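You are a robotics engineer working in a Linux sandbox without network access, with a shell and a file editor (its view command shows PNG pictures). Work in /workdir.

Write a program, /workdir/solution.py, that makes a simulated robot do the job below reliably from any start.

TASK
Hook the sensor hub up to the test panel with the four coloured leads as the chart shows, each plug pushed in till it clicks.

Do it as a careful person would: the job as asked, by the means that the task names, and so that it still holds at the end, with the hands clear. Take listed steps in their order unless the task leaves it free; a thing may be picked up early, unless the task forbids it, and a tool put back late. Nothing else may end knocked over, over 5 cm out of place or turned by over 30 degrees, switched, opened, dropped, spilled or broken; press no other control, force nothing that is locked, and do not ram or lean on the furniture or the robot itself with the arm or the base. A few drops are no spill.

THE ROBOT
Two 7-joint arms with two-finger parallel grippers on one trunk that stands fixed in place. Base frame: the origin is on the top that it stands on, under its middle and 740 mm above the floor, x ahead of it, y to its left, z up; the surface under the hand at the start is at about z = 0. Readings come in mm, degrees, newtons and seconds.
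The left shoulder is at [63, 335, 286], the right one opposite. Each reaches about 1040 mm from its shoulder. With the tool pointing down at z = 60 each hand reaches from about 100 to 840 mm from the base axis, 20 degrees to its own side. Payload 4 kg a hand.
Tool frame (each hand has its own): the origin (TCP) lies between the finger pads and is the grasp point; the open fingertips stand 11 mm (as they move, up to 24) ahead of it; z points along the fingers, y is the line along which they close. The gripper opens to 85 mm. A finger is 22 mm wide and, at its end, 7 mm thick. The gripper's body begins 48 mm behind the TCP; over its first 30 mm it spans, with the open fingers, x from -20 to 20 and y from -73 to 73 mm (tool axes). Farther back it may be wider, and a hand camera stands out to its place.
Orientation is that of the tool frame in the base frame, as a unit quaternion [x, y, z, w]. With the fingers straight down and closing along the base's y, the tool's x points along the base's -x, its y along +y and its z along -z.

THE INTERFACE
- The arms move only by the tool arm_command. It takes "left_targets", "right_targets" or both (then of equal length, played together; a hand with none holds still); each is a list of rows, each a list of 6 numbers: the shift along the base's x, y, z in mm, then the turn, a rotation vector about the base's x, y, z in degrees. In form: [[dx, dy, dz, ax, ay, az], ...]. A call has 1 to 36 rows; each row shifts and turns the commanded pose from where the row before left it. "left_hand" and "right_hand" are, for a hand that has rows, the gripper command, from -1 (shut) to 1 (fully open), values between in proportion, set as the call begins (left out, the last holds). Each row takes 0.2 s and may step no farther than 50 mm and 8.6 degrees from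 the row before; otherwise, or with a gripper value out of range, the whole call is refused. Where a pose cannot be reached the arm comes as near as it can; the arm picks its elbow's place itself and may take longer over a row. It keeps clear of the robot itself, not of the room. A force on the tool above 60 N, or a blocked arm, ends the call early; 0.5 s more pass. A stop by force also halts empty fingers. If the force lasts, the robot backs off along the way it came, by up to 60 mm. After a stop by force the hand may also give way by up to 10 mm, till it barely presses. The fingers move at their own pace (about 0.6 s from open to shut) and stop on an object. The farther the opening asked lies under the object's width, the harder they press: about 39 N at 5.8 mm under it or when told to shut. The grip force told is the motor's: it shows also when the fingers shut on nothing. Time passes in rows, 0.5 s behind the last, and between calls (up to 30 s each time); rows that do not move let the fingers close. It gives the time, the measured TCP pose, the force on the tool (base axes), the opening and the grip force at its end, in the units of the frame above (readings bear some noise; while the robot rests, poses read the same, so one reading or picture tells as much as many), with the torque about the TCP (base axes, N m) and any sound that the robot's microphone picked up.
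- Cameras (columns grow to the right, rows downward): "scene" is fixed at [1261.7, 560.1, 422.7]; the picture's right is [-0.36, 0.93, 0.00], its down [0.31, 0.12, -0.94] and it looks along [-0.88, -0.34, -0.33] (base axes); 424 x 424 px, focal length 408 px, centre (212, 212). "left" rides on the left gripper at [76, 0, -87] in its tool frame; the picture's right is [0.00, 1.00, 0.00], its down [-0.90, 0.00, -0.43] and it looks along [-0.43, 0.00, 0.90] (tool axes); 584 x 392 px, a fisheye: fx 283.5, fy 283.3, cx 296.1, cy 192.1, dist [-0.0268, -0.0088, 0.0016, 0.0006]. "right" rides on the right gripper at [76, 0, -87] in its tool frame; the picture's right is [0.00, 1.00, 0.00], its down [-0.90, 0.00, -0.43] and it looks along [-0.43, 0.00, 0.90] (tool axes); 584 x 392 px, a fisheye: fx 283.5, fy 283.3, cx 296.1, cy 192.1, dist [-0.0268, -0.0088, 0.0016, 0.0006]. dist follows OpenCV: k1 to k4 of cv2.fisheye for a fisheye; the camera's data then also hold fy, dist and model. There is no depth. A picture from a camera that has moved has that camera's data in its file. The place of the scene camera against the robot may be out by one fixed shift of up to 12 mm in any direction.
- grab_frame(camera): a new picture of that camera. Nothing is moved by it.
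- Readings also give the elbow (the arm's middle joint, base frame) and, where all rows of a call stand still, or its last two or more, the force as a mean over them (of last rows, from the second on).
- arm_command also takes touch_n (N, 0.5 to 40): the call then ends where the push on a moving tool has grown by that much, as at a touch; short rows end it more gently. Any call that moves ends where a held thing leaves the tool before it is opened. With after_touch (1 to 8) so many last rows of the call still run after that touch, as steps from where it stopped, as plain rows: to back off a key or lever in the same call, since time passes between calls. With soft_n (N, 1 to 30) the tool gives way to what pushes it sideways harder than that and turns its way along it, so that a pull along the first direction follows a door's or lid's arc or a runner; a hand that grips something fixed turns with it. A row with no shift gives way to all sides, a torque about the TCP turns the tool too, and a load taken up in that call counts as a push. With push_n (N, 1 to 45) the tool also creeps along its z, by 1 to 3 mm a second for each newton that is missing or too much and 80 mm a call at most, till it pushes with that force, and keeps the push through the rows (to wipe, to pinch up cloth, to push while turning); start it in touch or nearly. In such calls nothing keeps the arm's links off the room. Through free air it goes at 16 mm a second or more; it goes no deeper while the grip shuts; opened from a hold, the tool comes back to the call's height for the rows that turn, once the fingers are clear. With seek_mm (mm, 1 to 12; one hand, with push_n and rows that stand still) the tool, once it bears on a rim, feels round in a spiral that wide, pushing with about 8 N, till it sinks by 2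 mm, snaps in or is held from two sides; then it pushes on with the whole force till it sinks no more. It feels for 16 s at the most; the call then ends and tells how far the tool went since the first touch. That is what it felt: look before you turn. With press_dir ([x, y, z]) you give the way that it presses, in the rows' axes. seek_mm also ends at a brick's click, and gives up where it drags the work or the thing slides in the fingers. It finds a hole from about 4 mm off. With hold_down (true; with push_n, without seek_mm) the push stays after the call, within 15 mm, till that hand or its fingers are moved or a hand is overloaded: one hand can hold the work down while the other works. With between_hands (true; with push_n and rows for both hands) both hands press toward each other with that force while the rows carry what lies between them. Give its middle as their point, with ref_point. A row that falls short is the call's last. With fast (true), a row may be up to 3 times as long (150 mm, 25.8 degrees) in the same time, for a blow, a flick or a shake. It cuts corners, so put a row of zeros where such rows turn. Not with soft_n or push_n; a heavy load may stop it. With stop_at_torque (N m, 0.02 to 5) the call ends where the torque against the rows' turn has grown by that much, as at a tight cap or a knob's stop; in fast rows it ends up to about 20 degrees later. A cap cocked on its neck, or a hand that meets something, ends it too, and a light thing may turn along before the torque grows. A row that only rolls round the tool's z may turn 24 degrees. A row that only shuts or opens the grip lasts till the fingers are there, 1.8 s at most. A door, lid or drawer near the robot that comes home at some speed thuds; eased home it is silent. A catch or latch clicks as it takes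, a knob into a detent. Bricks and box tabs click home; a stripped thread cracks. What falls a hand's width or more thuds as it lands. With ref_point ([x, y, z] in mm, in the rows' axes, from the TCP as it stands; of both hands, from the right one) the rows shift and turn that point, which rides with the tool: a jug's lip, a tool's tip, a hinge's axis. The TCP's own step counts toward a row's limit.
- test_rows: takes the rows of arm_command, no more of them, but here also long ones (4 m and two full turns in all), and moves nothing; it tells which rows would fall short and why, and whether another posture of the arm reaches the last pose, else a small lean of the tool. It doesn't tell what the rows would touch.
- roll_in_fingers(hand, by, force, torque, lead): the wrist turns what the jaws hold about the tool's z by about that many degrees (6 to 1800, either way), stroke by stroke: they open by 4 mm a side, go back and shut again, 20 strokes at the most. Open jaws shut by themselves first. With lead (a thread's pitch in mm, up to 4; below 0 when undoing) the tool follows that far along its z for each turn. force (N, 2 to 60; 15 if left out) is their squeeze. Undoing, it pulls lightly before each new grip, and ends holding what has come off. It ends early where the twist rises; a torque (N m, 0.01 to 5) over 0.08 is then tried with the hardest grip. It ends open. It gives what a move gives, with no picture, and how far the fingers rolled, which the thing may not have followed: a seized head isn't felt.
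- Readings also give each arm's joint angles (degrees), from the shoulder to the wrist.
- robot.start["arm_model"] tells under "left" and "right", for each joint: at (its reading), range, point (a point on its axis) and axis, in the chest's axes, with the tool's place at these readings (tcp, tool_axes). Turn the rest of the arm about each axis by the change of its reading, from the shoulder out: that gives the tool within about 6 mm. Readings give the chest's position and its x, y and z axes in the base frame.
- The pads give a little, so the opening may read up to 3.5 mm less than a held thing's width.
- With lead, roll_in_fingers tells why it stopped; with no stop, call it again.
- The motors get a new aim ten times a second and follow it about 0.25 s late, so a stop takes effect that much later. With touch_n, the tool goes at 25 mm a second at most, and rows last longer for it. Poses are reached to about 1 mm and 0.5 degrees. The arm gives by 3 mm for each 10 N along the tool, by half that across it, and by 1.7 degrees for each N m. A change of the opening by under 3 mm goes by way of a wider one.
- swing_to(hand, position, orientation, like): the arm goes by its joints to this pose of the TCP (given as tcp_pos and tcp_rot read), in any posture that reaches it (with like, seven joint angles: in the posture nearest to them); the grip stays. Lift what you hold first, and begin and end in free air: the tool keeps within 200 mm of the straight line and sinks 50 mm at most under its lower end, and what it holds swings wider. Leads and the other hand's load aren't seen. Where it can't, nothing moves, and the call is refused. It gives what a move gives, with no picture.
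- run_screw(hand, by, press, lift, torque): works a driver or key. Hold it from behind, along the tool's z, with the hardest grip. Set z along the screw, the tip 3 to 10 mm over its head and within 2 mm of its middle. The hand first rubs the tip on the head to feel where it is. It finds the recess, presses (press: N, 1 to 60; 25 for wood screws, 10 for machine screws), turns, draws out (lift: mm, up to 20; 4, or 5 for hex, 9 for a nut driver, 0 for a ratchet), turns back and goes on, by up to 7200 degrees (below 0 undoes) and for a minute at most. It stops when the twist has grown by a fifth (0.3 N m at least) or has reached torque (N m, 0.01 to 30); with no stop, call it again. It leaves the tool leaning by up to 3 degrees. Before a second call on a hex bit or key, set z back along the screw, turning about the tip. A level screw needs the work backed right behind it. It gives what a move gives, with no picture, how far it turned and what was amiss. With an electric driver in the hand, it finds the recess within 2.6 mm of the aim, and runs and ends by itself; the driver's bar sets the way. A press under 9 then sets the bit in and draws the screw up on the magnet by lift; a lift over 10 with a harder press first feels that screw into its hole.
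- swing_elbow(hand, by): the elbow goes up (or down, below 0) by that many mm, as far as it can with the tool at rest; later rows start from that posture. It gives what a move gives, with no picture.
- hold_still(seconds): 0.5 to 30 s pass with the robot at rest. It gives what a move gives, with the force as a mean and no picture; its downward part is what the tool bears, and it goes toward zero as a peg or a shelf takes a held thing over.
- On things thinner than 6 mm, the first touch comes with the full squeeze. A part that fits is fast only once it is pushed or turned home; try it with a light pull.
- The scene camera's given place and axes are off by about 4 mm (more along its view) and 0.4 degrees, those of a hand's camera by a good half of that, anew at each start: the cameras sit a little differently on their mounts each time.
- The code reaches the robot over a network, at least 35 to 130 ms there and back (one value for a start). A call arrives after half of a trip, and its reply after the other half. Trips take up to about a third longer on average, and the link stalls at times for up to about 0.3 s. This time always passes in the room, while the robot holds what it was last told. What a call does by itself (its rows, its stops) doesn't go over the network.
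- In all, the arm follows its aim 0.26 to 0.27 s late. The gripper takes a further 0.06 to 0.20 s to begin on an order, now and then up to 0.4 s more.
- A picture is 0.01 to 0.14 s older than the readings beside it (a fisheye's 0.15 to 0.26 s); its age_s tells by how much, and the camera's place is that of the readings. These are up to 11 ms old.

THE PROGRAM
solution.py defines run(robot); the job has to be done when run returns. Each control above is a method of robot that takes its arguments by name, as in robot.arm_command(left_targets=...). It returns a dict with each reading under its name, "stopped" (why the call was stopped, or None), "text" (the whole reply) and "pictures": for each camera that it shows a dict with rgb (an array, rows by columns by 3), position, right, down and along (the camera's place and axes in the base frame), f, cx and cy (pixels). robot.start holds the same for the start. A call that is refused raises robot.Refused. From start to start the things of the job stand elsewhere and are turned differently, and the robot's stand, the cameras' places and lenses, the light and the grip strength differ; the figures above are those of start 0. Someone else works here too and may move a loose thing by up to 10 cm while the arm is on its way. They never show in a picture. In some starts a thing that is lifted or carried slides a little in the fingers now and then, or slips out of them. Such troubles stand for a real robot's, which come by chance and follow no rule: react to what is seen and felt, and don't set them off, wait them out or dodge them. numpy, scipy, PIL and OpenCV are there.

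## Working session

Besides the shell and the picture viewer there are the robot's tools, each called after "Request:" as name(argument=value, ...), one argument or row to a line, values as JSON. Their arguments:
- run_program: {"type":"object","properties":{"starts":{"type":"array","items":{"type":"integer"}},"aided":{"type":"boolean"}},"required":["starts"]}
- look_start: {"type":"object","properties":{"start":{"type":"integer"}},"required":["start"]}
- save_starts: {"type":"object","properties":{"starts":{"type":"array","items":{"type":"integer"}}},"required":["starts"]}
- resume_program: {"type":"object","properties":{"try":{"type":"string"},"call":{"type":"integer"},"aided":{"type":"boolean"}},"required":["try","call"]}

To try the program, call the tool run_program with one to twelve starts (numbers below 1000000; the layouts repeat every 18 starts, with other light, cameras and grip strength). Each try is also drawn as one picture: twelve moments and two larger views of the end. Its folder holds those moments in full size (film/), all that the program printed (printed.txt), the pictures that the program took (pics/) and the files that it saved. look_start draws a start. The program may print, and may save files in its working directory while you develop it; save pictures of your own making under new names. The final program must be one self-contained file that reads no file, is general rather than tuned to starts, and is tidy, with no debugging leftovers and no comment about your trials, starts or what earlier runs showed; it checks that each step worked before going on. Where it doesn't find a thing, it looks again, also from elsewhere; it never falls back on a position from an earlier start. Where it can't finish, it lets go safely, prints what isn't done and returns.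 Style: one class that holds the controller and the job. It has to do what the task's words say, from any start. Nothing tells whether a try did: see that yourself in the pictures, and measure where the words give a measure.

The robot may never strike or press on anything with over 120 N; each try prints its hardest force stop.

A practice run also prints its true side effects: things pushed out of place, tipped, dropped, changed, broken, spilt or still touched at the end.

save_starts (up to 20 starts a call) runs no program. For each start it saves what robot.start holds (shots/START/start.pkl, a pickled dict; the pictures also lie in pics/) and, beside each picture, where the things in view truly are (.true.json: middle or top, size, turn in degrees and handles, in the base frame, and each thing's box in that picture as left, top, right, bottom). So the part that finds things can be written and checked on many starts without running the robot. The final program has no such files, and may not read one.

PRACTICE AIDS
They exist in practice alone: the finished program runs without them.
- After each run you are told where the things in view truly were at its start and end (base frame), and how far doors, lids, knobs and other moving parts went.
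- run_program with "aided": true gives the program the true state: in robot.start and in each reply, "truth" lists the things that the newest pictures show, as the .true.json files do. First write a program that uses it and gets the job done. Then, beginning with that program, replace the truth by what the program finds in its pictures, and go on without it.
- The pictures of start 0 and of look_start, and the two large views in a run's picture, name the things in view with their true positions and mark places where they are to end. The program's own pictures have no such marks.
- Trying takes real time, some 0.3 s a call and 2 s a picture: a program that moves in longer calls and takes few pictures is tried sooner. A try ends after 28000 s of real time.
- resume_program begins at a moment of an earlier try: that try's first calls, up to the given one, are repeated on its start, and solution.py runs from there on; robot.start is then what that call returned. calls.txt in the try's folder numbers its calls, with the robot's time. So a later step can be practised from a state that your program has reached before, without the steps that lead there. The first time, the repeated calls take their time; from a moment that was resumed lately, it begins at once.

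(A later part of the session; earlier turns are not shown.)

Request:
run_program(
  starts=[41004,41005,41006,41009,41010,41011,41013,41014,41016,41019,41012,41007],
)

```text
start 41004: the program ran to its end; ended at 818 s after 369 calls; force stops 0; side effects: none; picture: runs/019_start41004/film.png
truly, at the start (base frame, mm): green lead middle [512.0, 121.0, 3.0]; green plug middle [316.0, -70.0, 8.0], turned 138.0 degrees; green plug middle [710.0, 311.0, 8.0], turned 138.0 degrees; yellow lead middle [358.0, 133.0, 3.0]; yellow plug middle [140.0, -43.0, 8.0], turned 133.0 degrees; yellow plug middle [575.0, 310.0, 8.0], turned 139.0 degrees; purple lead middle [444.0, 382.0, 3.0]; purple plug middle [233.0, 207.0, 8.0], turned -159.0 degrees; purple plug middle [656.0, 555.0, 8.0], turned 155.0 degrees; orange lead middle [283.0, 299.0, 3.0]; orange plug middle [59.0, 131.0, 8.0], turned 131.0 degrees; orange plug middle [506.0, 468.0, 8.0], turned 137.0 degrees; hook-up chart middle [241.0, 554.0, 133.0], turned 47.0 degrees
truly, at the end (base frame, mm): green lead middle [442.0, 266.0, 24.0]; green plug middle [244.0, 249.0, 51.0], turned 82.0 degrees; green plug middle [453.0, 458.0, 51.0], turned -92.0 degrees; yellow lead middle [365.0, 214.0, 21.0]; yellow plug middle [178.0, 183.0, 51.0], turned 80.0 degrees; yellow plug middle [420.0, 424.0, 52.0], turned -107.0 degrees; purple lead middle [403.0, 263.0, 24.0]; purple plug middle [276.0, 281.0, 52.0], turned -134.0 degrees; purple plug middle [388.0, 393.0, 52.0], turned 120.0 degrees; orange lead middle [320.0, 246.0, 18.0]; orange plug middle [211.0, 216.0, 51.0], turned 46.0 degrees; orange plug middle [355.0, 360.0, 53.0], turned 145.0 degrees; hook-up chart middle [241.0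, 554.0, 133.0], turned 47.0 degrees
from the left, the hub takes yellow orange green purple and the panel orange purple yellow green
yellow clicked into the panel
orange clicked into the panel
purple clicked into the panel
purple clicked into the hub
green clicked into the panel
green clicked into the hub
yellow clicked into the hub
orange clicked into the hub
done: all four leads are plugged in at both ends

start 41005: the program ran to its end; ended at 631 s after 302 calls; force stops 0; side effects: none; picture: runs/019_start41005/film.png
truly, at the start (base frame, mm): green lead middle [395.0, 47.0, 4.0]; green plug middle [178.0, -101.0, 8.0], turned 147.0 degrees; green plug middle [647.0, 50.0, 8.0], turned 57.0 degrees; yellow lead middle [503.0, 97.0, 3.0]; yellow plug middle [294.0, -90.0, 8.0], turned 137.0 degrees; yellow plug middle [711.0, 284.0, 8.0], turned 147.0 degrees; purple lead middle [506.0, 216.0, 5.0]; purple plug middle [355.0, 1.0, 8.0], turned 160.0 degrees; purple plug middle [726.0, 373.0, 8.0], turned -58.0 degrees; orange lead middle [365.0, 183.0, 3.0]; orange plug middle [172.0, -20.0, 8.0], turned 143.0 degrees; orange plug middle [556.0, 388.0, 8.0], turned 154.0 degrees; hook-up chart middle [317.0, 483.0, 133.0], turned 39.0 degrees
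truly, at the end (base frame, mm): green lead middle [473.0, 180.0, 26.0]; green plug middle [314.0, 178.0, 52.0], turned 49.0 degrees; green plug middle [524.0, 387.0, 51.0], turned -101.0 degrees; yellow lead middle [456.0, 148.0, 21.0]; yellow plug middle [249.0, 113.0, 51.0], turned 82.0 degrees; yellow plug middle [491.0, 354.0, 51.0], turned -68.0 degrees; purple lead middle [491.0, 218.0, 26.0]; purple plug middle [347.0, 210.0, 51.0], turned 47.0 degrees; purple plug middle [458.0, 322.0, 52.0], turned 44.0 degrees; orange lead middle [401.0, 176.0, 21.0]; orange plug middle [281.0, 145.0, 51.0], turned 42.0 degrees; orange plug middle [426.0, 290.0, 51.0], turned -48.0 degrees; hook-up chart middle [317.0, 483.0, 133.0], turned 39.0 degrees
from the left, the hub takes yellow orange green purple and the panel orange purple yellow green
purple clicked into the hub
green clicked into the panel
orange clicked into the panel
green clicked into the hub
yellow clicked into the panel
orange clicked into the hub
yellow clicked into the hub
purple clicked into the panel
done: all four leads are plugged in at both ends

start 41006: the program ran to its end; ended at 734 s after 338 calls; force stops 0; side effects: none; picture: runs/019_start41006/film.png
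truly, at the start (base frame, mm): green lead middle [202.0, -299.0, 4.0]; green plug middle [42.0, -79.0, 8.0], turned -144.0 degrees; green plug middle [354.0, -526.0, 8.0], turned 41.0 degrees; yellow lead middle [266.0, -383.0, 3.0]; yellow plug middle [71.0, -184.0, 8.0], turned 34.0 degrees; yellow plug middle [464.0, -579.0, 8.0], turned -121.0 degrees; purple lead middle [395.0, -355.0, 3.0]; purple plug middle [222.0, -143.0, 8.0], turned 110.0 degrees; purple plug middle [567.0, -568.0, 8.0], turned 64.0 degrees; orange lead middle [350.0, -236.0, 3.0]; orange plug middle [192.0, -5.0, 8.0], turned 39.0 degrees; orange plug middle [509.0, -466.0, 8.0], turned 45.0 degrees; hook-up chart middle [602.0, -76.0, 133.0], turned -41.0 degrees
truly, at the end (base frame, mm): green lead middle [321.0, -334.0, 27.0]; green plug middle [319.0, -172.0, 51.0], turned -26.0 degrees; green plug middle [528.0, -381.0, 52.0], turned 140.0 degrees; yellow lead middle [290.0, -316.0, 27.0]; yellow plug middle [254.0, -108.0, 51.0], turned -41.0 degrees; yellow plug middle [496.0, -349.0, 52.0], turned 136.0 degrees; purple lead middle [384.0, -347.0, 29.0]; purple plug middle [352.0, -205.0, 51.0], turned 127.0 degrees; purple plug middle [464.0, -317.0, 51.0], turned -51.0 degrees; orange lead middle [335.0, -255.0, 28.0]; orange plug middle [287.0, -140.0, 53.0], turned -45.0 degrees; orange plug middle [431.0, -285.0, 52.0], turned -151.0 degrees
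from the left, the hub takes yellow orange green purple and the panel orange purple yellow green
purple clicked into the hub
green clicked into the panel
green clicked into the hub
orange clicked into the panel
orange clicked into the hub
yellow clicked into the panel
yellow clicked into the hub
purple clicked into the panel
done: all four leads are plugged in at both ends

start 41009: the program ran to its end; ended at 909 s after 385 calls; force stops 0; side effects: none; picture: runs/019_start41009/film.png
truly, at the start (base frame, mm): green lead middle [221.0, 323.0, 4.0]; green plug middle [447.0, 475.0, 8.0], turned -55.0 degrees; green plug middle [-15.0, 184.0, 8.0], turned 123.0 degrees; yellow lead middle [354.0, 430.0, 5.0]; yellow plug middle [566.0, 612.0, 8.0], turned 105.0 degrees; yellow plug middle [141.0, 247.0, 8.0], turned -135.0 degrees; purple lead middle [307.0, 368.0, 4.0]; purple plug middle [492.0, 569.0, 8.0], turned -128.0 degrees; purple plug middle [124.0, 164.0, 8.0], turned -39.0 degrees; orange lead middle [355.0, 290.0, 3.0]; orange plug middle [570.0, 469.0, 8.0], turned -46.0 degrees; orange plug middle [140.0, 110.0, 8.0], turned -40.0 degrees; hook-up chart middle [586.0, 66.0, 133.0], turned -137.0 degrees
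truly, at the end (base frame, mm): green lead middle [265.0, 297.0, 23.0]; green plug middle [464.0, 317.0, 52.0], turned -133.0 degrees; green plug middle [255.0, 108.0, 52.0], turned -136.0 degrees; yellow lead middle [330.0, 352.0, 27.0]; yellow plug middle [529.0, 382.0, 53.0], turned -139.0 degrees; yellow plug middle [287.0, 140.0, 52.0], turned -150.0 degrees; purple lead middle [323.0, 325.0, 30.0]; purple plug middle [431.0, 284.0, 52.0], turned -136.0 degrees; purple plug middle [319.0, 173.0, 52.0], turned -69.0 degrees; orange lead middle [358.0, 306.0, 27.0]; orange plug middle [496.0, 350.0, 52.0], turned -143.0 degrees; orange plug middle [352.0, 205.0, 53.0], turned -3.0 degrees
from the left, the hub takes yellow orange green purple and the panel orange purple yellow green
yellow clicked into the panel
purple clicked into the panel
orange clicked into the panel
green clicked into the hub
orange clicked into the hub
purple clicked into the hub
green clicked into the panel
yellow clicked into the hub
done: all four leads are plugged in at both ends

start 41010: the program ran to its end; ended at 589 s after 276 calls; force stops 0; side effects: none; picture: runs/019_start41010/film.png
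truly, at the start (base frame, mm): green lead middle [529.0, 196.0, 4.0]; green plug middle [345.0, -7.0, 9.0], turned 48.0 degrees; green plug middle [719.0, 394.0, 8.0], turned 155.0 degrees; yellow lead middle [458.0, 144.0, 4.0]; yellow plug middle [279.0, -70.0, 8.0], turned 145.0 degrees; yellow plug middle [629.0, 365.0, 8.0], turned 144.0 degrees; purple lead middle [437.0, 340.0, 3.0]; purple plug middle [214.0, 181.0, 8.0], turned -116.0 degrees; purple plug middle [663.0, 496.0, 8.0], turned -74.0 degrees; orange lead middle [367.0, 237.0, 4.0]; orange plug middle [174.0, 33.0, 8.0], turned -123.0 degrees; orange plug middle [558.0, 441.0, 8.0], turned 51.0 degrees; hook-up chart middle [240.0, 559.0, 133.0], turned 40.0 degrees
truly, at the end (base frame, mm): green lead middle [439.0, 266.0, 20.0]; green plug middle [244.0, 249.0, 51.0], turned 73.0 degrees; green plug middle [453.0, 458.0, 51.0], turned 17.0 degrees; yellow lead middle [382.0, 217.0, 23.0]; yellow plug middle [179.0, 183.0, 51.0], turned 116.0 degrees; yellow plug middle [420.0, 425.0, 52.0], turned -123.0 degrees; purple lead middle [431.0, 291.0, 28.0]; purple plug middle [276.0, 281.0, 52.0], turned -143.0 degrees; purple plug middle [387.0, 393.0, 52.0], turned 44.0 degrees; orange lead middle [364.0, 244.0, 25.0]; orange plug middle [211.0, 215.0, 52.0], turned 44.0 degrees; orange plug middle [355.0, 361.0, 52.0], turned -127.0 degrees; hook-up chart middle [240.0, 559.0, 133.0], turned 40.0 degrees
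from the left, the hub takes yellow orange green purple and the panel orange purple yellow green
purple clicked into the hub
yellow clicked into the panel
orange clicked into the panel
orange clicked into the hub
green clicked into the hub
yellow clicked into the hub
green clicked into the panel
purple clicked into the panel
done: all four leads are plugged in at both ends

start 41011: the program ran to its end; ended at 674 s after 314 calls; force stops 0; side effects: none; picture: runs/019_start41011/film.png
truly, at the start (base frame, mm): green lead middle [245.0, -284.0, 3.0]; green plug middle [74.0, -70.0, 8.0], turned 42.0 degrees; green plug middle [413.0, -500.0, 8.0], turned 43.0 degrees; yellow lead middle [207.0, -385.0, 3.0]; yellow plug middle [37.0, -163.0, 8.0], turned 42.0 degrees; yellow plug middle [378.0, -607.0, 8.0], turned 48.0 degrees; purple lead middle [461.0, -346.0, 3.0]; purple plug middle [259.0, -160.0, 8.0], turned 119.0 degrees; purple plug middle [661.0, -533.0, 8.0], turned 72.0 degrees; orange lead middle [345.0, -329.0, 3.0]; orange plug middle [178.0, -104.0, 8.0], turned 41.0 degrees; orange plug middle [513.0, -553.0, 8.0], turned 47.0 degrees; hook-up chart middle [612.0, -127.0, 133.0], turned -55.0 degrees
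truly, at the end (base frame, mm): green lead middle [326.0, -349.0, 23.0]; green plug middle [319.0, -172.0, 52.0], turned -40.0 degrees; green plug middle [529.0, -382.0, 51.0], turned 156.0 degrees; yellow lead middle [291.0, -316.0, 23.0]; yellow plug middle [254.0, -108.0, 51.0], turned -40.0 degrees; yellow plug middle [496.0, -349.0, 51.0], turned 175.0 degrees; purple lead middle [370.0, -356.0, 26.0]; purple plug middle [351.0, -205.0, 51.0], turned 125.0 degrees; purple plug middle [464.0, -317.0, 52.0], turned -155.0 degrees; orange lead middle [307.0, -323.0, 19.0]; orange plug middle [287.0, -140.0, 51.0], turned 128.0 degrees; orange plug middle [431.0, -285.0, 51.0], turned -90.0 degrees
from the left, the hub takes yellow orange green purple and the panel orange purple yellow green
purple clicked into the hub
green clicked into the panel
orange clicked into the hub
green clicked into the hub
orange clicked into the panel
yellow clicked into the panel
yellow clicked into the hub
purple clicked into the panel
done: all four leads are plugged in at both ends

start 41013: the program ran to its end; ended at 938 s after 401 calls; force stops 0; side effects: none; picture: runs/019_start41013/film.png
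truly, at the start (base frame, mm): green lead middle [198.0, -302.0, 4.0]; green plug middle [-20.0, -136.0, 8.0], turned -115.0 degrees; green plug middle [399.0, -485.0, 8.0], turned 36.0 degrees; yellow lead middle [310.0, -433.0, 3.0]; yellow plug middle [127.0, -227.0, 8.0], turned -104.0 degrees; yellow plug middle [494.0, -643.0, 8.0], turned 28.0 degrees; purple lead middle [427.0, -324.0, 4.0]; purple plug middle [239.0, -127.0, 8.0], turned 41.0 degrees; purple plug middle [600.0, -536.0, 8.0], turned -138.0 degrees; orange lead middle [342.0, -194.0, 3.0]; orange plug middle [177.0, 27.0, 8.0], turned 27.0 degrees; orange plug middle [487.0, -424.0, 8.0], turned -135.0 degrees; hook-up chart middle [611.0, -157.0, 133.0], turned -52.0 degrees
truly, at the end (base frame, mm): green lead middle [335.0, -363.0, 22.0]; green plug middle [319.0, -172.0, 52.0], turned -44.0 degrees; green plug middle [528.0, -382.0, 51.0], turned -160.0 degrees; yellow lead middle [290.0, -315.0, 23.0]; yellow plug middle [255.0, -108.0, 51.0], turned 40.0 degrees; yellow plug middle [496.0, -349.0, 51.0], turned -145.0 degrees; purple lead middle [362.0, -381.0, 24.0]; purple plug middle [352.0, -205.0, 51.0], turned -8.0 degrees; purple plug middle [464.0, -318.0, 51.0], turned -148.0 degrees; orange lead middle [310.0, -225.0, 24.0]; orange plug middle [287.0, -140.0, 51.0], turned -43.0 degrees; orange plug middle [431.0, -284.0, 51.0], turned -126.0 degrees
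from the left, the hub takes yellow orange green purple and the panel orange purple yellow green
purple clicked into the hub
orange clicked into the panel
green clicked into the panel
green clicked into the hub
orange clicked into the hub
yellow clicked into the hub
yellow clicked into the panel
purple clicked into the panel
done: all four leads are plugged in at both ends

start 41014: the program ran to its end; ended at 583 s after 278 calls; force stops 0; side effects: none; picture: runs/019_start41014/film.png
truly, at the start (base frame, mm): green lead middle [595.0, 187.0, 3.0]; green plug middle [424.0, -27.0, 8.0], turned 145.0 degrees; green plug middle [768.0, 399.0, 8.0], turned 145.0 degrees; yellow lead middle [399.0, 116.0, 4.0]; yellow plug middle [254.0, -123.0, 8.0], turned 148.0 degrees; yellow plug middle [546.0, 353.0, 8.0], turned 122.0 degrees; purple lead middle [506.0, 263.0, 3.0]; purple plug middle [282.0, 104.0, 8.0], turned 104.0 degrees; purple plug middle [731.0, 419.0, 8.0], turned 129.0 degrees; orange lead middle [429.0, 159.0, 5.0]; orange plug middle [229.0, -36.0, 8.0], turned 145.0 degrees; orange plug middle [643.0, 339.0, 8.0], turned -128.0 degrees; hook-up chart middle [292.0, 524.0, 133.0], turned 48.0 degrees
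truly, at the end (base frame, mm): green lead middle [512.0, 195.0, 22.0]; green plug middle [314.0, 178.0, 51.0], turned 109.0 degrees; green plug middle [524.0, 387.0, 51.0], turned 36.0 degrees; yellow lead middle [438.0, 142.0, 21.0]; yellow plug middle [249.0, 112.0, 51.0], turned 122.0 degrees; yellow plug middle [491.0, 354.0, 51.0], turned -128.0 degrees; purple lead middle [490.0, 240.0, 29.0]; purple plug middle [347.0, 210.0, 51.0], turned -147.0 degrees; purple plug middle [458.0, 322.0, 53.0], turned 171.0 degrees; orange lead middle [438.0, 145.0, 23.0]; orange plug middle [282.0, 145.0, 51.0], turned 48.0 degrees; orange plug middle [426.0, 290.0, 51.0], turned -4.0 degrees; hook-up chart middle [292.0, 525.0, 133.0], turned 48.0 degrees
from the left, the hub takes yellow orange green purple and the panel orange purple yellow green
yellow clicked into the panel
purple clicked into the hub
green clicked into the hub
orange clicked into the panel
orange clicked into the hub
yellow clicked into the hub
purple clicked into the panel
green clicked into the panel
done: all four leads are plugged in at both ends

start 41016: the program ran to its end; ended at 758 s after 348 calls; force stops 0; side effects: none; picture: runs/019_start41016/film.png
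truly, at the start (base frame, mm): green lead middle [176.0, -321.0, 3.0]; green plug middle [391.0, -490.0, 8.0], turned 56.0 degrees; yellow lead middle [263.0, -247.0, 4.0]; yellow plug middle [39.0, -79.0, 8.0], turned 79.0 degrees; yellow plug middle [488.0, -414.0, 9.0], turned -33.0 degrees; purple lead middle [420.0, -385.0, 3.0]; purple plug middle [269.0, -156.0, 8.0], turned 62.0 degrees; purple plug middle [568.0, -615.0, 8.0], turned 149.0 degrees; orange lead middle [373.0, -428.0, 3.0]; orange plug middle [214.0, -197.0, 8.0], turned -64.0 degrees; orange plug middle [534.0, -657.0, 8.0], turned 44.0 degrees; hook-up chart middle [531.0, -31.0, 133.0], turned -50.0 degrees
truly, at the end (base frame, mm): green lead middle [329.0, -360.0, 22.0]; green plug middle [319.0, -173.0, 51.0], turned -42.0 degrees; green plug middle [528.0, -383.0, 51.0], turned -134.0 degrees; yellow lead middle [288.0, -308.0, 20.0]; yellow plug middle [254.0, -108.0, 51.0], turned 78.0 degrees; yellow plug middle [496.0, -350.0, 51.0], turned 139.0 degrees; purple lead middle [371.0, -362.0, 29.0]; purple plug middle [351.0, -205.0, 51.0], turned 125.0 degrees; purple plug middle [463.0, -317.0, 51.0], turned -121.0 degrees; orange lead middle [282.0, -324.0, 22.0]; orange plug middle [287.0, -141.0, 52.0], turned -45.0 degrees; orange plug middle [431.0, -285.0, 51.0], turned -50.0 degrees
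from the left, the hub takes yellow orange green purple and the panel orange purple yellow green
purple clicked into the hub
yellow clicked into the panel
orange clicked into the hub
green clicked into the panel
green clicked into the hub
yellow clicked into the hub
orange clicked into the panel
purple clicked into the panel
done: all four leads are plugged in at both ends

start 41019: the program ran to its end; ended at 2142 s after 959 calls; force stops 0; side effects: none; picture: runs/019_start41019/film.png
truly, at the start (base frame, mm): green lead middle [318.0, -465.0, 3.0]; green plug middle [116.0, -282.0, 8.0], turned 41.0 degrees; green plug middle [519.0, -651.0, 8.0], turned 33.0 degrees; yellow lead middle [217.0, -347.0, 4.0]; yellow plug middle [32.0, -139.0, 8.0], turned 35.0 degrees; yellow plug middle [391.0, -561.0, 8.0], turned -131.0 degrees; purple lead middle [322.0, -363.0, 3.0]; purple plug middle [134.0, -164.0, 8.0], turned 115.0 degrees; purple plug middle [510.0, -563.0, 8.0], turned 68.0 degrees; orange lead middle [454.0, -352.0, 3.0]; orange plug middle [241.0, -170.0, 8.0], turned 54.0 degrees; orange plug middle [668.0, -532.0, 8.0], turned 60.0 degrees; hook-up chart middle [600.0, -96.0, 133.0], turned -51.0 degrees
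truly, at the end (base frame, mm): green lead middle [346.0, -329.0, 36.0]; green plug middle [319.0, -173.0, 53.0], turned -38.0 degrees; green plug middle [528.0, -382.0, 52.0], turned 131.0 degrees; yellow lead middle [291.0, -287.0, 29.0]; yellow plug middle [255.0, -108.0, 52.0], turned 135.0 degrees; yellow plug middle [496.0, -349.0, 52.0], turned 134.0 degrees; purple lead middle [337.0, -345.0, 22.0]; purple plug middle [352.0, -205.0, 51.0], turned 76.0 degrees; purple plug middle [464.0, -317.0, 52.0], turned -45.0 degrees; orange lead middle [340.0, -311.0, 23.0]; orange plug middle [287.0, -140.0, 51.0], turned 115.0 degrees; orange plug middle [431.0, -285.0, 52.0], turned 130.0 degrees
from the left, the hub takes yellow orange green purple and the panel orange purple yellow green
orange clicked into the hub
purple clicked into the hub
green clicked into the panel
yellow clicked into the panel
purple clicked into the panel
orange clicked into the panel
yellow clicked into the hub
green clicked into the hub
done: all four leads are plugged in at both ends

start 41012: the program ran to its end; ended at 627 s after 295 calls; force stops 0; side effects: none; picture: runs/019_start41012/film.png
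truly, at the start (base frame, mm): green lead middle [538.0, 39.0, 3.0]; green plug middle [367.0, -176.0, 8.0], turned 145.0 degrees; green plug middle [711.0, 251.0, 8.0], turned 146.0 degrees; yellow lead middle [561.0, 126.0, 3.0]; yellow plug middle [359.0, -68.0, 8.0], turned 138.0 degrees; yellow plug middle [762.0, 321.0, 8.0], turned 144.0 degrees; purple lead middle [519.0, 256.0, 3.0]; purple plug middle [343.0, 46.0, 8.0], turned -149.0 degrees; purple plug middle [696.0, 465.0, 8.0], turned 165.0 degrees; orange lead middle [364.0, 210.0, 3.0]; orange plug middle [153.0, 25.0, 8.0], turned 136.0 degrees; orange plug middle [573.0, 396.0, 8.0], turned 142.0 degrees; hook-up chart middle [307.0, 497.0, 133.0], turned 38.0 degrees
truly, at the end (base frame, mm): green lead middle [499.0, 199.0, 24.0]; green plug middle [314.0, 178.0, 52.0], turned 78.0 degrees; green plug middle [523.0, 387.0, 52.0], turned -147.0 degrees; yellow lead middle [459.0, 153.0, 21.0]; yellow plug middle [249.0, 113.0, 51.0], turned -168.0 degrees; yellow plug middle [491.0, 354.0, 51.0], turned -54.0 degrees; purple lead middle [509.0, 227.0, 27.0]; purple plug middle [347.0, 210.0, 51.0], turned 98.0 degrees; purple plug middle [458.0, 322.0, 51.0], turned 41.0 degrees; orange lead middle [412.0, 153.0, 21.0]; orange plug middle [281.0, 145.0, 51.0], turned 47.0 degrees; orange plug middle [426.0, 290.0, 52.0], turned -111.0 degrees; hook-up chart middle [307.0, 497.0, 133.0], turned 38.0 degrees
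from the left, the hub takes yellow orange green purple and the panel orange purple yellow green
purple clicked into the hub
yellow clicked into the hub
green clicked into the panel
orange clicked into the panel
orange clicked into the hub
green clicked into the hub
yellow clicked into the panel
purple clicked into the panel
done: all four leads are plugged in at both ends

start 41007: the program ran to its end; ended at 937 s after 413 calls; force stops 0; side effects: none; picture: runs/019_start41007/film.png
truly, at the start (base frame, mm): green lead middle [378.0, -421.0, 3.0]; green plug middle [199.0, -214.0, 8.0], turned 44.0 degrees; green plug middle [556.0, -630.0, 8.0], turned 45.0 degrees; yellow lead middle [285.0, -391.0, 3.0]; yellow plug middle [92.0, -188.0, 8.0], turned 48.0 degrees; yellow plug middle [480.0, -592.0, 8.0], turned 54.0 degrees; purple lead middle [449.0, -321.0, 3.0]; purple plug middle [264.0, -119.0, 8.0], turned 114.0 degrees; purple plug middle [632.0, -525.0, 8.0], turned 67.0 degrees; orange lead middle [375.0, -288.0, 3.0]; orange plug middle [189.0, -80.0, 8.0], turned 46.0 degrees; orange plug middle [563.0, -496.0, 8.0], turned 52.0 degrees; hook-up chart middle [540.0, -81.0, 133.0], turned -45.0 degrees
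truly, at the end (base frame, mm): green lead middle [352.0, -374.0, 21.0]; green plug middle [319.0, -174.0, 51.0], turned 36.0 degrees; green plug middle [528.0, -382.0, 51.0], turned -56.0 degrees; yellow lead middle [291.0, -313.0, 25.0]; yellow plug middle [255.0, -108.0, 52.0], turned 136.0 degrees; yellow plug middle [496.0, -350.0, 51.0], turned 132.0 degrees; purple lead middle [300.0, -357.0, 30.0]; purple plug middle [352.0, -205.0, 52.0], turned -157.0 degrees; purple plug middle [464.0, -318.0, 51.0], turned 31.0 degrees; orange lead middle [334.0, -273.0, 25.0]; orange plug middle [287.0, -140.0, 51.0], turned 1.0 degrees; orange plug middle [431.0, -285.0, 51.0], turned -48.0 degrees
from the left, the hub takes yellow orange green purple and the panel orange purple yellow green
green clicked into the hub
orange clicked into the hub
orange clicked into the panel
yellow clicked into the hub
purple clicked into the hub
yellow clicked into the panel
green clicked into the panel
purple clicked into the panel
done: all four leads are plugged in at both ends
```

```bash
cd /workdir/dev; python3 dg.py 019_start41019 0 99; python3 dg.py 019_start41004,019_start41009,019_start41013,019_start41007,019_start41016,019_start41006,019_start41011
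```

```text
== 019_start41019 37
0 67#35 p5 oP0(-162,70) l1.5/0/-12 h6 c1.5 d-0 s7:.63[-10,20,-1] IN
1 147#75 p9 pP0(-242,141) l0.6 h10 c0.1 d0 s11:.65[-10,17,-2] IN
2 235#113 p13 gc0(264,221) >(208,198) r12.9 h14 c0.3 d0 d-1 pulled
3 292#138 p16 gc0(114,277) >(195,83) r8.0 h17 c0.0 d0 d2 pulled
4 360#164 p19 gc0(219,91) >(159,91) r6.8 h20 c0.3 d0 d1 pulled
5 417#186 p22 gc0(1,71) >(-208,71) l5.6 h23 c0.0 d0 d-2 pulled
6 493#214 p25 gP1(129,161) r3.8 h26 c3.8 d-1 s27:.75[10,21,179] IN
7 575#251 p29 gc0(-177,125) >(-200,70) l1.5 noroute NOHOVER
8 596#262 p31 yP1(219,225) r0.5 h32 c0.4 d0 s33:.76[8,16,179] IN
9 677#297 p35 gc0(-160,126) >(-202,84) l0.7 noroute NOHOVER
10 700#308 p37 pP1(300,159) r0.5 h38 c0.4 d1 s39:.67[10,17,179] IN
11 781#343 p41 gc0(-157,112) >(-199,70) l1.4 h42 c0.5 d0 d0 pulled
12 832#368 p44 oP1(333,33) r0.5 h45 c0.4 d0 s46:.72[11,16,-181] IN
13 905#401 p48 yP0(-327,186) l0.1 h49 c0.1 d0 s50:.65[-9,17,-2] IN
14 972#435 p52 gc0(-8,51) >(62,122) r5.2 h53 c0.4 d0 NOPINCH NOPULL
15 1024#460 p55 gP0(-190,128) l3.9 h56 NOHOVER
16 1062#478 p58 gc0(-187,41) >(-94,79) l5.4/15/0 h59 NOHOVER
17 1104#496 p61 gP0(-190,128) >(-250,128) l7.0 noroute NOHOVER
18 1138#510 p63 gc0(-14,55) >(56,126) r7.7 h64 c4.4 d0 NOPINCH NOPULL
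19 1179#532 p66 gP0(-189,129) >(-249,129) l11.3 h67 NOHOVER
20 1212#547 p69 gc0(-190,52) >(-98,90) l7.7/-15/0 h70 NOHOVER
21 1258#565 p72 gP0(-193,127) >(-253,127) l14.5 noroute NOHOVER
22 1295#579 p74 gc0(-10,43) >(59,114) r13.2 h75 c7.5 d3 d2 pulled
23 1354#606 p77 gc0(-91,57) >(-49,100) l5.4/15/0 h78 c1.1 d-0 NOPINCH NOPULL
24 1397#628 p80 gP0(-163,144) >(-223,144) l9.7 h81 h82 NOHOVER
25 1450#650 p84 gc0(-145,115) >(-187,157) l4.7/-15/0 h85 c3.2 d0 NOPINCH NOPULL
26 1499#675 p87 gc0(-142,111) >(-185,153) l6.3 h88 NOHOVER
27 1543#693 p90 gc0(-7,71) >(-7,131) l10.8 h91 c5.8 d-1 d6 pulled
28 1603#721 p93 gc0(-11,65) >(-34,121) l9.3 h94 NOHOVER
29 1647#739 p96 gP0(-148,135) >(-248,135) r8.8/-15/-12 h97 NOHOVER
30 1709#758 p99 gc0(-17,70) >(-17,130) l12.0 h100 c7.9 d0 d5 pulled
31 1777#787 p102 gc0(-36,95) >(-13,151) l16.6 h103 h104 c5.9 d1 d2 pulled
32 1848#819 p106 gc0(36,140) >(36,80) r5.0 h107 h108 c1.2 d0 d2 pulled
33 1899#846 p110 gc0(4,71) >(47,114) r12.3 h111 NOHOVER
34 1931#861 p113 gc0(-22,59) >(20,102) r15.8 h114 c13.5 d0 d2 pulled
35 1999#890 p116 gc0(-7,90) >(-7,150) l13.3 h117 NOHOVER
36 2035#905 p119 gP0(-132,148) l3.4/0/-12 h120 c9.1 d2 s121:.54[-3,17,10] MISS s122:.54[-3,17,12] IN
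== 019_start41004 12
0 46#26 p5 pc0(-7,50) >(-88,243) l3.0 h6 c0.7 d0 d-2 pulled
3 225#107 p16 oP0(-279,-16) r0.9 h17 NOHOVER
6 417#192 p27 oP0(-278,-13) r0.9 h28 NOHOVER
10 694#316 p42 oP0(-277,-13) r0.9 h43 NOHOVER
== 019_start41009 11
1 158#76 p9 yP0(-339,155) >(-339,95) l1.3 h10 c0.3 d11 NOPINCH NOPULL
3 301#135 p16 yP0(-329,153) >(-329,93) l1.3 h17 c0.3 d12 NOPINCH NOPULL
7 607#262 p31 yP0(-329,155) >(-329,95) l1.7 h32 c0.3 d16 NOPINCH NOPULL
== 019_start41013 12
0 71#35 p5 pc0(247,61) >(396,210) r8.2 h6 c0.3 d0 d1 pulled
2 230#101 p12 yc0(-16,207) >(89,101) l6.0/-15/0 h13 NOHOVER
4 356#151 p19 yP0(-201,189) >(-201,129) l5.8/15/0 noroute NOHOVER
6 461#194 p25 yP0(-200,189) >(-200,129) l5.7/15/0 h26 c5.2 d-1 d2 pulled
== 019_start41007 11
0 74#34 p5 pc0(261,40) >(410,188) r9.7 h6 c0.3 d0 d3 pulled
1 148#63 p8 pc0(102,84) >(296,165) r2.6 h9 c0.0 d0 d3 pulled
3 296#123 p15 yc1(241,202) >(148,241) r0.9 h16 NOHOVER
7 549#242 p30 pP0(155,141) r6.0/15/0 h31 c5.9 d-1 s32:.75[17,16,-175] MISS s33:.73[14,14,-170] MISS s34:.73[12,13,-168] IN
== 019_start41016 9
4 376#177 p21 gP0(-254,241) >(-254,181) l4.3/15/0 h22 c1.7 d0 d-0 pulled
== 019_start41006 9
7 609#278 p33 pc1(266,110) >(206,110) r0.7 h34 c0.3 d0 d0 pulled
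== 019_start41011 8
```

View /workdir/runs/019_start41019/film.png

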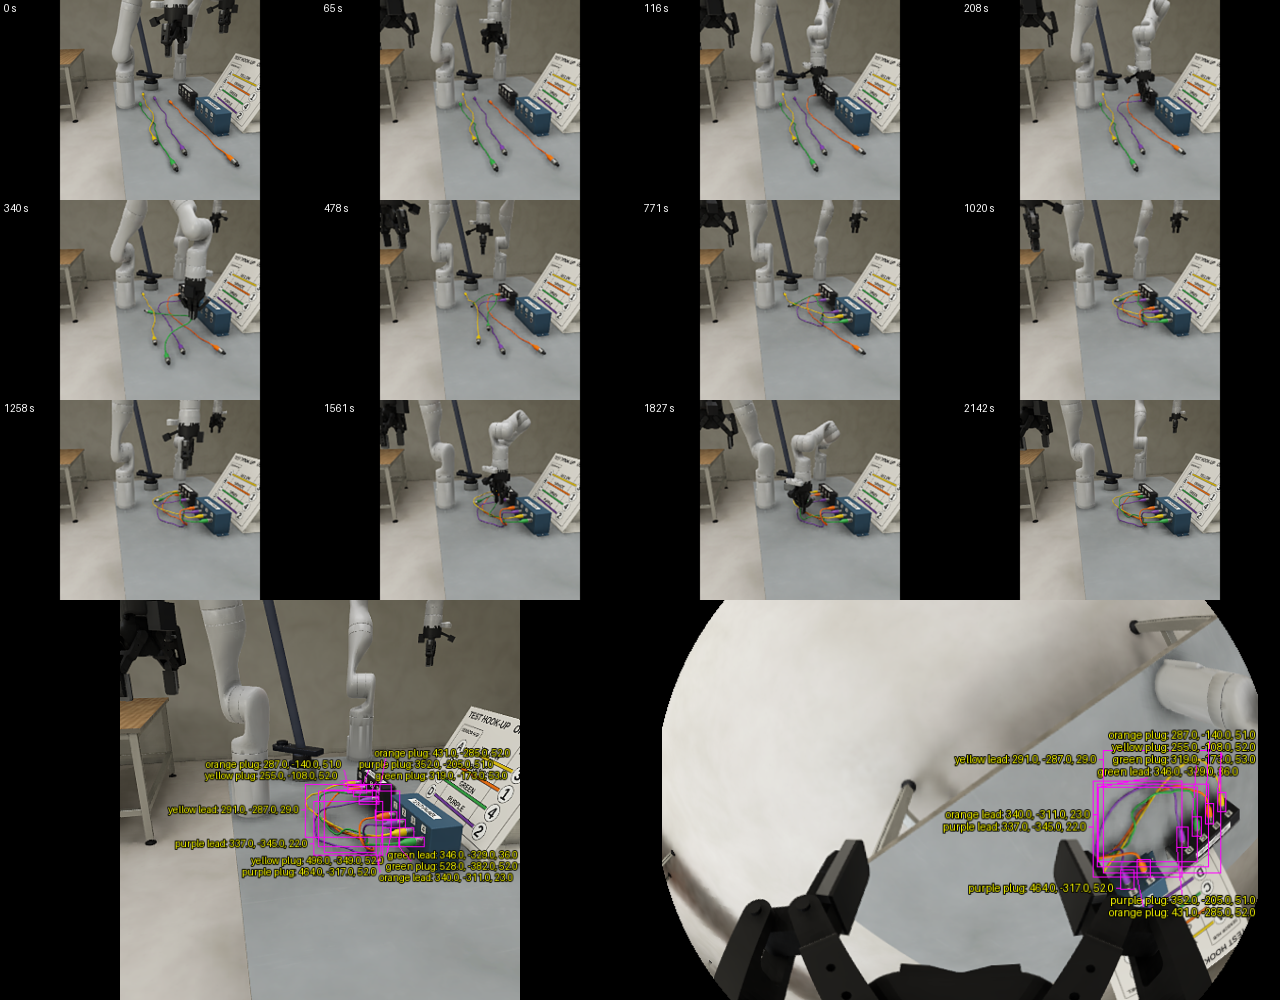

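```bash
cd /workdir/dev; cat t_state.py pk.py fake.py t_plan.py ed.py; ls -la ../runs/019_start41019 | head -20
```

```text
# t_state.py run picA picB : plan offline from two logged overview pictures
from t_hold import *
import time
run=sys.argv[1]; P=load(run); n=int(run.split('start')[1]); h=make(n%18); idx=[int(x) for x in sys.argv[2:]]
l=P[idx[-1]]; h.boxes,h.sockets=l['boxes'],l['sockets']; it=iter([[redevelop(P[i])] for i in idx]); h.views=lambda *a:next(it)
t=time.time(); h.look_at_leads(0); b=h.bench()
for c,L in h.leads.items(): print(c,len(L['cable']),[(h.box_frame(b,p['point'])[:2].round().tolist(),round(nearest_turn(p['heading']-b['heading']))) for p in L['plugs']])
s=h.next_step(); print(round(time.time()-t,1),s and (round(s['cost'],1),s['hand'],s['thing']['colour'],'match' in s['thing'],h.box_frame(b,s['thing']['point']).round(),s['pose'].round(),h.box_frame(b,s['place']).round() if 'place' in s else '',s['blocked']))
# pk.py run tag|indices [crop] : montage of logged pictures
import sys,pickle,glob,cv2,numpy as np
L=pickle.load(open(glob.glob(f'/workdir/runs/{sys.argv[1]}/log.pkl')[0],'rb'))
idx=[int(x) for x in sys.argv[2].split(',')] if sys.argv[2][0].isdigit() else [k for k,l in enumerate(L) if l['tag']==sys.argv[2]]
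mode=sys.argv[3] if len(sys.argv)>3 else ''
ims=[]
for k in idx:
    im=L[k]['picture']['rgb'][...,::-1]
    if mode=='hand': im=cv2.resize(im[130:370,241:351],None,fx=1.6,fy=1.6,interpolation=cv2.INTER_CUBIC)
    if mode=='hover': im=cv2.resize(im[60:290,196:396],None,fx=1.5,fy=1.5,interpolation=cv2.INTER_CUBIC)
    im=np.ascontiguousarray(im); cv2.putText(im,str(k),(3,18),0,0.6,(0,0,255),2); ims.append(im)
c=min({'hand':9,'hover':5}.get(mode,3),len(ims))
while len(ims)%c: ims.append(ims[0]*0)
cv2.imwrite('/workdir/v/z.png',np.vstack([np.hstack(ims[i:i+c]) for i in range(0,len(ims),c)]))
import sys; sys.path.insert(0,'/workdir')
from solution import *
import geo, copy
class Fake:
    class Refused(Exception): pass
    def __init__(s,n):
        s.start=geo.ld(n); s.now={k:copy.deepcopy(v) for k,v in s.start.items() if k!='pictures'}; s.h=None
    def arm_command(s,**k):
        for hand in HANDS:
            rows=k.get(hand+'_targets')
            if not rows: continue
            assert len(rows)<=36
            for r in rows:
                assert length(np.array(r[:3]))<=50 and length(np.array(r[3:]))<=8.6,r
                s.h.now=s.now; p0=s.h.pose(hand)
                s.now[hand+'_tcp_pos']=list(np.add(s.now[hand+'_tcp_pos'],r[:3]))
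                s.now[hand+'_tcp_rot']=list((Rotation.from_rotvec(r[3:],degrees=True)*Rotation.from_quat(s.now[hand+'_tcp_rot'])).as_quat())
                p=s.h.pose(hand); w=s.h.wrist(hand,p)
                s.now[hand+'_joint angles'][6]=(p[3]-heading_of(w)-180)*s.h.wrist_sense[hand]
                s.now[hand+'_elbow']=list(s.h.shoulder[hand]+w*0.5+[0,0,250])
                s.now['time']+=0.2
        s.now['time']+=0.5; return s.now
    def test_rows(s,**k): return {}
    def hold_still(s,seconds): s.now['time']+=1; return s.now
BOX={'A':[((216.4,245.6),135),((391,421.5),135)],'A2':[((287,175),135),((463,351),135)],'B':[((315.6,-147.7),45),((492,-324),45)],'C':[((490.7,323.9),-45),((313,146),-45)]}
def kind(n): return {0:'A',6:'A',1:'A2',8:'A2',10:'A2',17:'A2',5:'C',13:'C'}.get(n%18,'B')
def boxes(n): return [{'middle':np.array([*m,52.]),'heading':float(h)} for m,h in BOX[kind(n)]]
def make(n):
    r=Fake(n); h=HookUp(r); r.h=h; return h
if __name__=='__main__':
  import time
  for n in (0,1,2,5,12,29):
    h=make(n); t=time.time(); h.photograph=lambda hand:print('  ',hand,h.pose(hand).round(),round(h.now['time']),end='')
    g=boxes(n)[1]; print(n)
    list(h.views(h.lattice(g, range(-330, 331, 110), (3,), (65,)), -unit(g['heading']),h.lattice(g, range(-240, 241, 60), (220, 270, 320), (410,)),1))
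    h.boxes=boxes(n)
    for box in h.boxes: list(h.views(h.lattice(box, (-85, 0, 85), (3,), (40, 88)), -unit(box["heading"]), h.lattice(box, range(-100, 101, 25), (130, 155, 180), (150, 180, 210)),1))
    b=h.bench(); pts=np.r_[h.lattice(b,(-280,0,280),(-135,),(45,)),h.lattice(b,(-280,0,280),(-230,),(210,))]
    list(h.views(pts,-unit(b['heading'])*0.87+0.5*UP,h.lattice(b,range(-160,161,40),(20,70,120,170),(290,340,390)),1))
    print(' cpu',round(time.time()-t))
from fake import *
import lay,time
CH=['yellow','orange','green','purple','orange','purple','yellow','green']
def setup(n):
    h=make(n); h.boxes=boxes(n); h.sockets=[{"box":k//4,"place":k%4,"colour":c,"filled":False,"tries":0} for k,c in enumerate(CH)]
    P=lay.plugs(n)
    for c in HUES:
        a,b=[p['point'] for p in P if p['colour']==c]
        h.leads[c]={'plugs':[{'colour':c,'point':x,'heading':float(heading_of(x-y)),'match':.9} for x,y in((a,b),(b,a))],'cable':np.linspace(a,b,190)*[1,1,0]+[0,0,3]}
    return h
if __name__=='__main__':
  for n in range(18):
    h=setup(n); t=time.time(); s=f'{n:2d} {kind(n):2s} '
    for c,l in h.leads.items():
        for p in sorted(l['plugs'],key=lambda p:h.box_frame(h.bench(),p['point'])[0]):
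            o=min(h.insertions(p,h.socket_for(p),h.leads),key=lambda o:o['cost'],default=None)
            s+=c[0]+(f" {o['hand'][0]}{'R' if abs(nearest_turn(o['pose'][3]-p['heading']))>90 else ' '}{o['pose'][4]:3.0f}{o['pose'][5]:3.0f} {o['cost']:4.1f}| " if o else ' ------------ | ')
    o=h.next_step(); b=lambda p:h.box_frame(h.bench(),p)[:2].round().astype(int).tolist()
    print(s,round(time.time()-t),o['thing']['colour'][0],b(o['thing']['point']),b(o['place']) if 'place' in o else '',round(o['cost'],1))
def sub(f,a,b):
    s=open('/workdir/src/'+f).read(); assert s.count(a)==1,(f,a,s.count(a)); open('/workdir/src/'+f,'w').write(s.replace(a,b))
def cut(f,a,b,new):
    s=open('/workdir/src/'+f).read(); assert s.count(a)==1,(f,a,s.count(a)); i=s.index(a); j=s.index(b,i) if b else len(s); open('/workdir/src/'+f,'w').write(s[:i]+new+s[j:])
total 85196
drwxr-xr-x  4 agent agent     4096 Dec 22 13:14 .
drwxr-xr-x 82 agent agent     4096 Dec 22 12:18 ..
-rw-r--r--  1 agent agent    22666 Jan  1  1970 calls.txt
drwxr-xr-x  2 agent agent     4096 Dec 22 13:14 film
-rw-r--r--  1 agent agent  1083301 Jan  1  1970 film.png
-rw-r--r--  1 agent agent 85976889 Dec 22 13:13 log.pkl
-rw-r--r--  1 agent agent    36609 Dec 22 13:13 log.txt
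drwxr-xr-x  2 agent agent    12288 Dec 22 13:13 pics
-rw-r--r--  1 agent agent      376 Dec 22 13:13 printed.txt
-rw-r--r--  1 agent agent    78009 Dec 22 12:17 solution.py
```

```bash
cd /workdir/dev; python3 pk.py 019_start41019 12,13,16,19,22,24,25,28,29,40,51,52; grep -n "look_at_leads" ../runs/019_start41019/log.txt | head -16 | cut -c1-260
```

```text
5:  53.0 #28 PIC 4 look_at_leads right [493.4, -443.7, 272.9, 30.3, 0.3, -0.1]
6:  66.6 #35 PIC 5 look_at_leads left [202.3, -168.1, 276.5, 75.6, 0.1, 0.1]
7:  66.6 #35 look_at_leads 0 -> None y560 [222.0, 242.0]/-89/0.92 [-331.0, 194.0]/81/0.92 | o622 [-160.0, 70.0]/93/0.91 [399.0, 27.0]/-86/0.92 | g441 [-171.0, 238.0]/88/0.91 [376.0, 217.0]/-88/0.91 | p555 [308.0, 160.0]/-92/0.92 [-241.0, 141.0]/88/0.91 cpu3
19: 133.2 #68 PIC 8 look_at_leads left [194.3, -149.7, 273.2, 60.0, -0.1, 0.1]
20: 147.1 #75 PIC 9 look_at_leads right [471.3, -489.1, 271.6, 15.1, 0.1, 0.1]
21: 147.1 #75 look_at_leads 0 -> None y611 [223.0, 242.0]/-89/0.92 [-332.0, 194.0]/81/0.92 | o568 [336.0, 39.0]/-76/0.92 | g408 [-172.0, 238.0]/89/0.90 [376.0, 217.0]/-88/0.91 | p554 [308.0, 161.0]/-92/0.92 [-241.0, 141.0]/87/0.91 
33: 220.2 #106 PIC 12 look_at_leads left [193.3, -145.9, 271.7, 60.0, -0.1, -0.2]
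34: 234.6 #113 PIC 13 look_at_leads right [470.6, -490.8, 273.0, 14.6, 0.0, 0.3]
35: 234.6 #113 look_at_leads 0 -> None y624 [223.0, 242.0]/-89/0.93 [-332.0, 194.0]/81/0.92 | o573 [336.0, 39.0]/-75/0.93 | g376 [376.0, 217.0]/-88/0.91 [-172.0, 238.0]/88/0.88 | p459 [302.0, 164.0]/-94/0.93 
44: 278.2 #131 PIC 15 look_at_leads right [344.7, -512.1, 275.1, 135.1, -0.1, -0.0]
45: 291.9 #138 PIC 16 look_at_leads left [161.8, -121.6, 272.1, 30.0, -0.1, 0.1]
46: 291.9 #138 look_at_leads 1 -> None y589 [225.0, 243.0]/-88/0.92 [-334.0, 196.0]/86/0.91 | o528 [336.0, 36.0]/-75/0.93 | g530 [327.0, 216.0]/-47/0.91 [-166.0, 243.0]/93/0.89 | p457 [302.0, 162.0]/-94/0.91 cpu3
55: 351.7 #160 PIC 18 look_at_leads right [417.1, -575.4, 269.5, 240.3, 0.3, 0.1]
56: 360.2 #164 PIC 19 look_at_leads right [149.7, -47.1, 214.7, 404.9, -0.1, -0.3]
57: 360.2 #164 look_at_leads 2 -> None y605 [-331.0, 194.0]/87/0.92 [222.0, 242.0]/-97/0.91 | o370 [334.0, 37.0]/-75/0.95 | g533 [343.0, 228.0]/-107/0.91 [-54.0, 214.0]/138/0.89 | p463 [300.0, 162.0]/-94/0.92 
66: 407.8 #182 PIC 21 look_at_leads right [380.5, -472.9, 269.9, 195.2, 0.3, 0.2]
```

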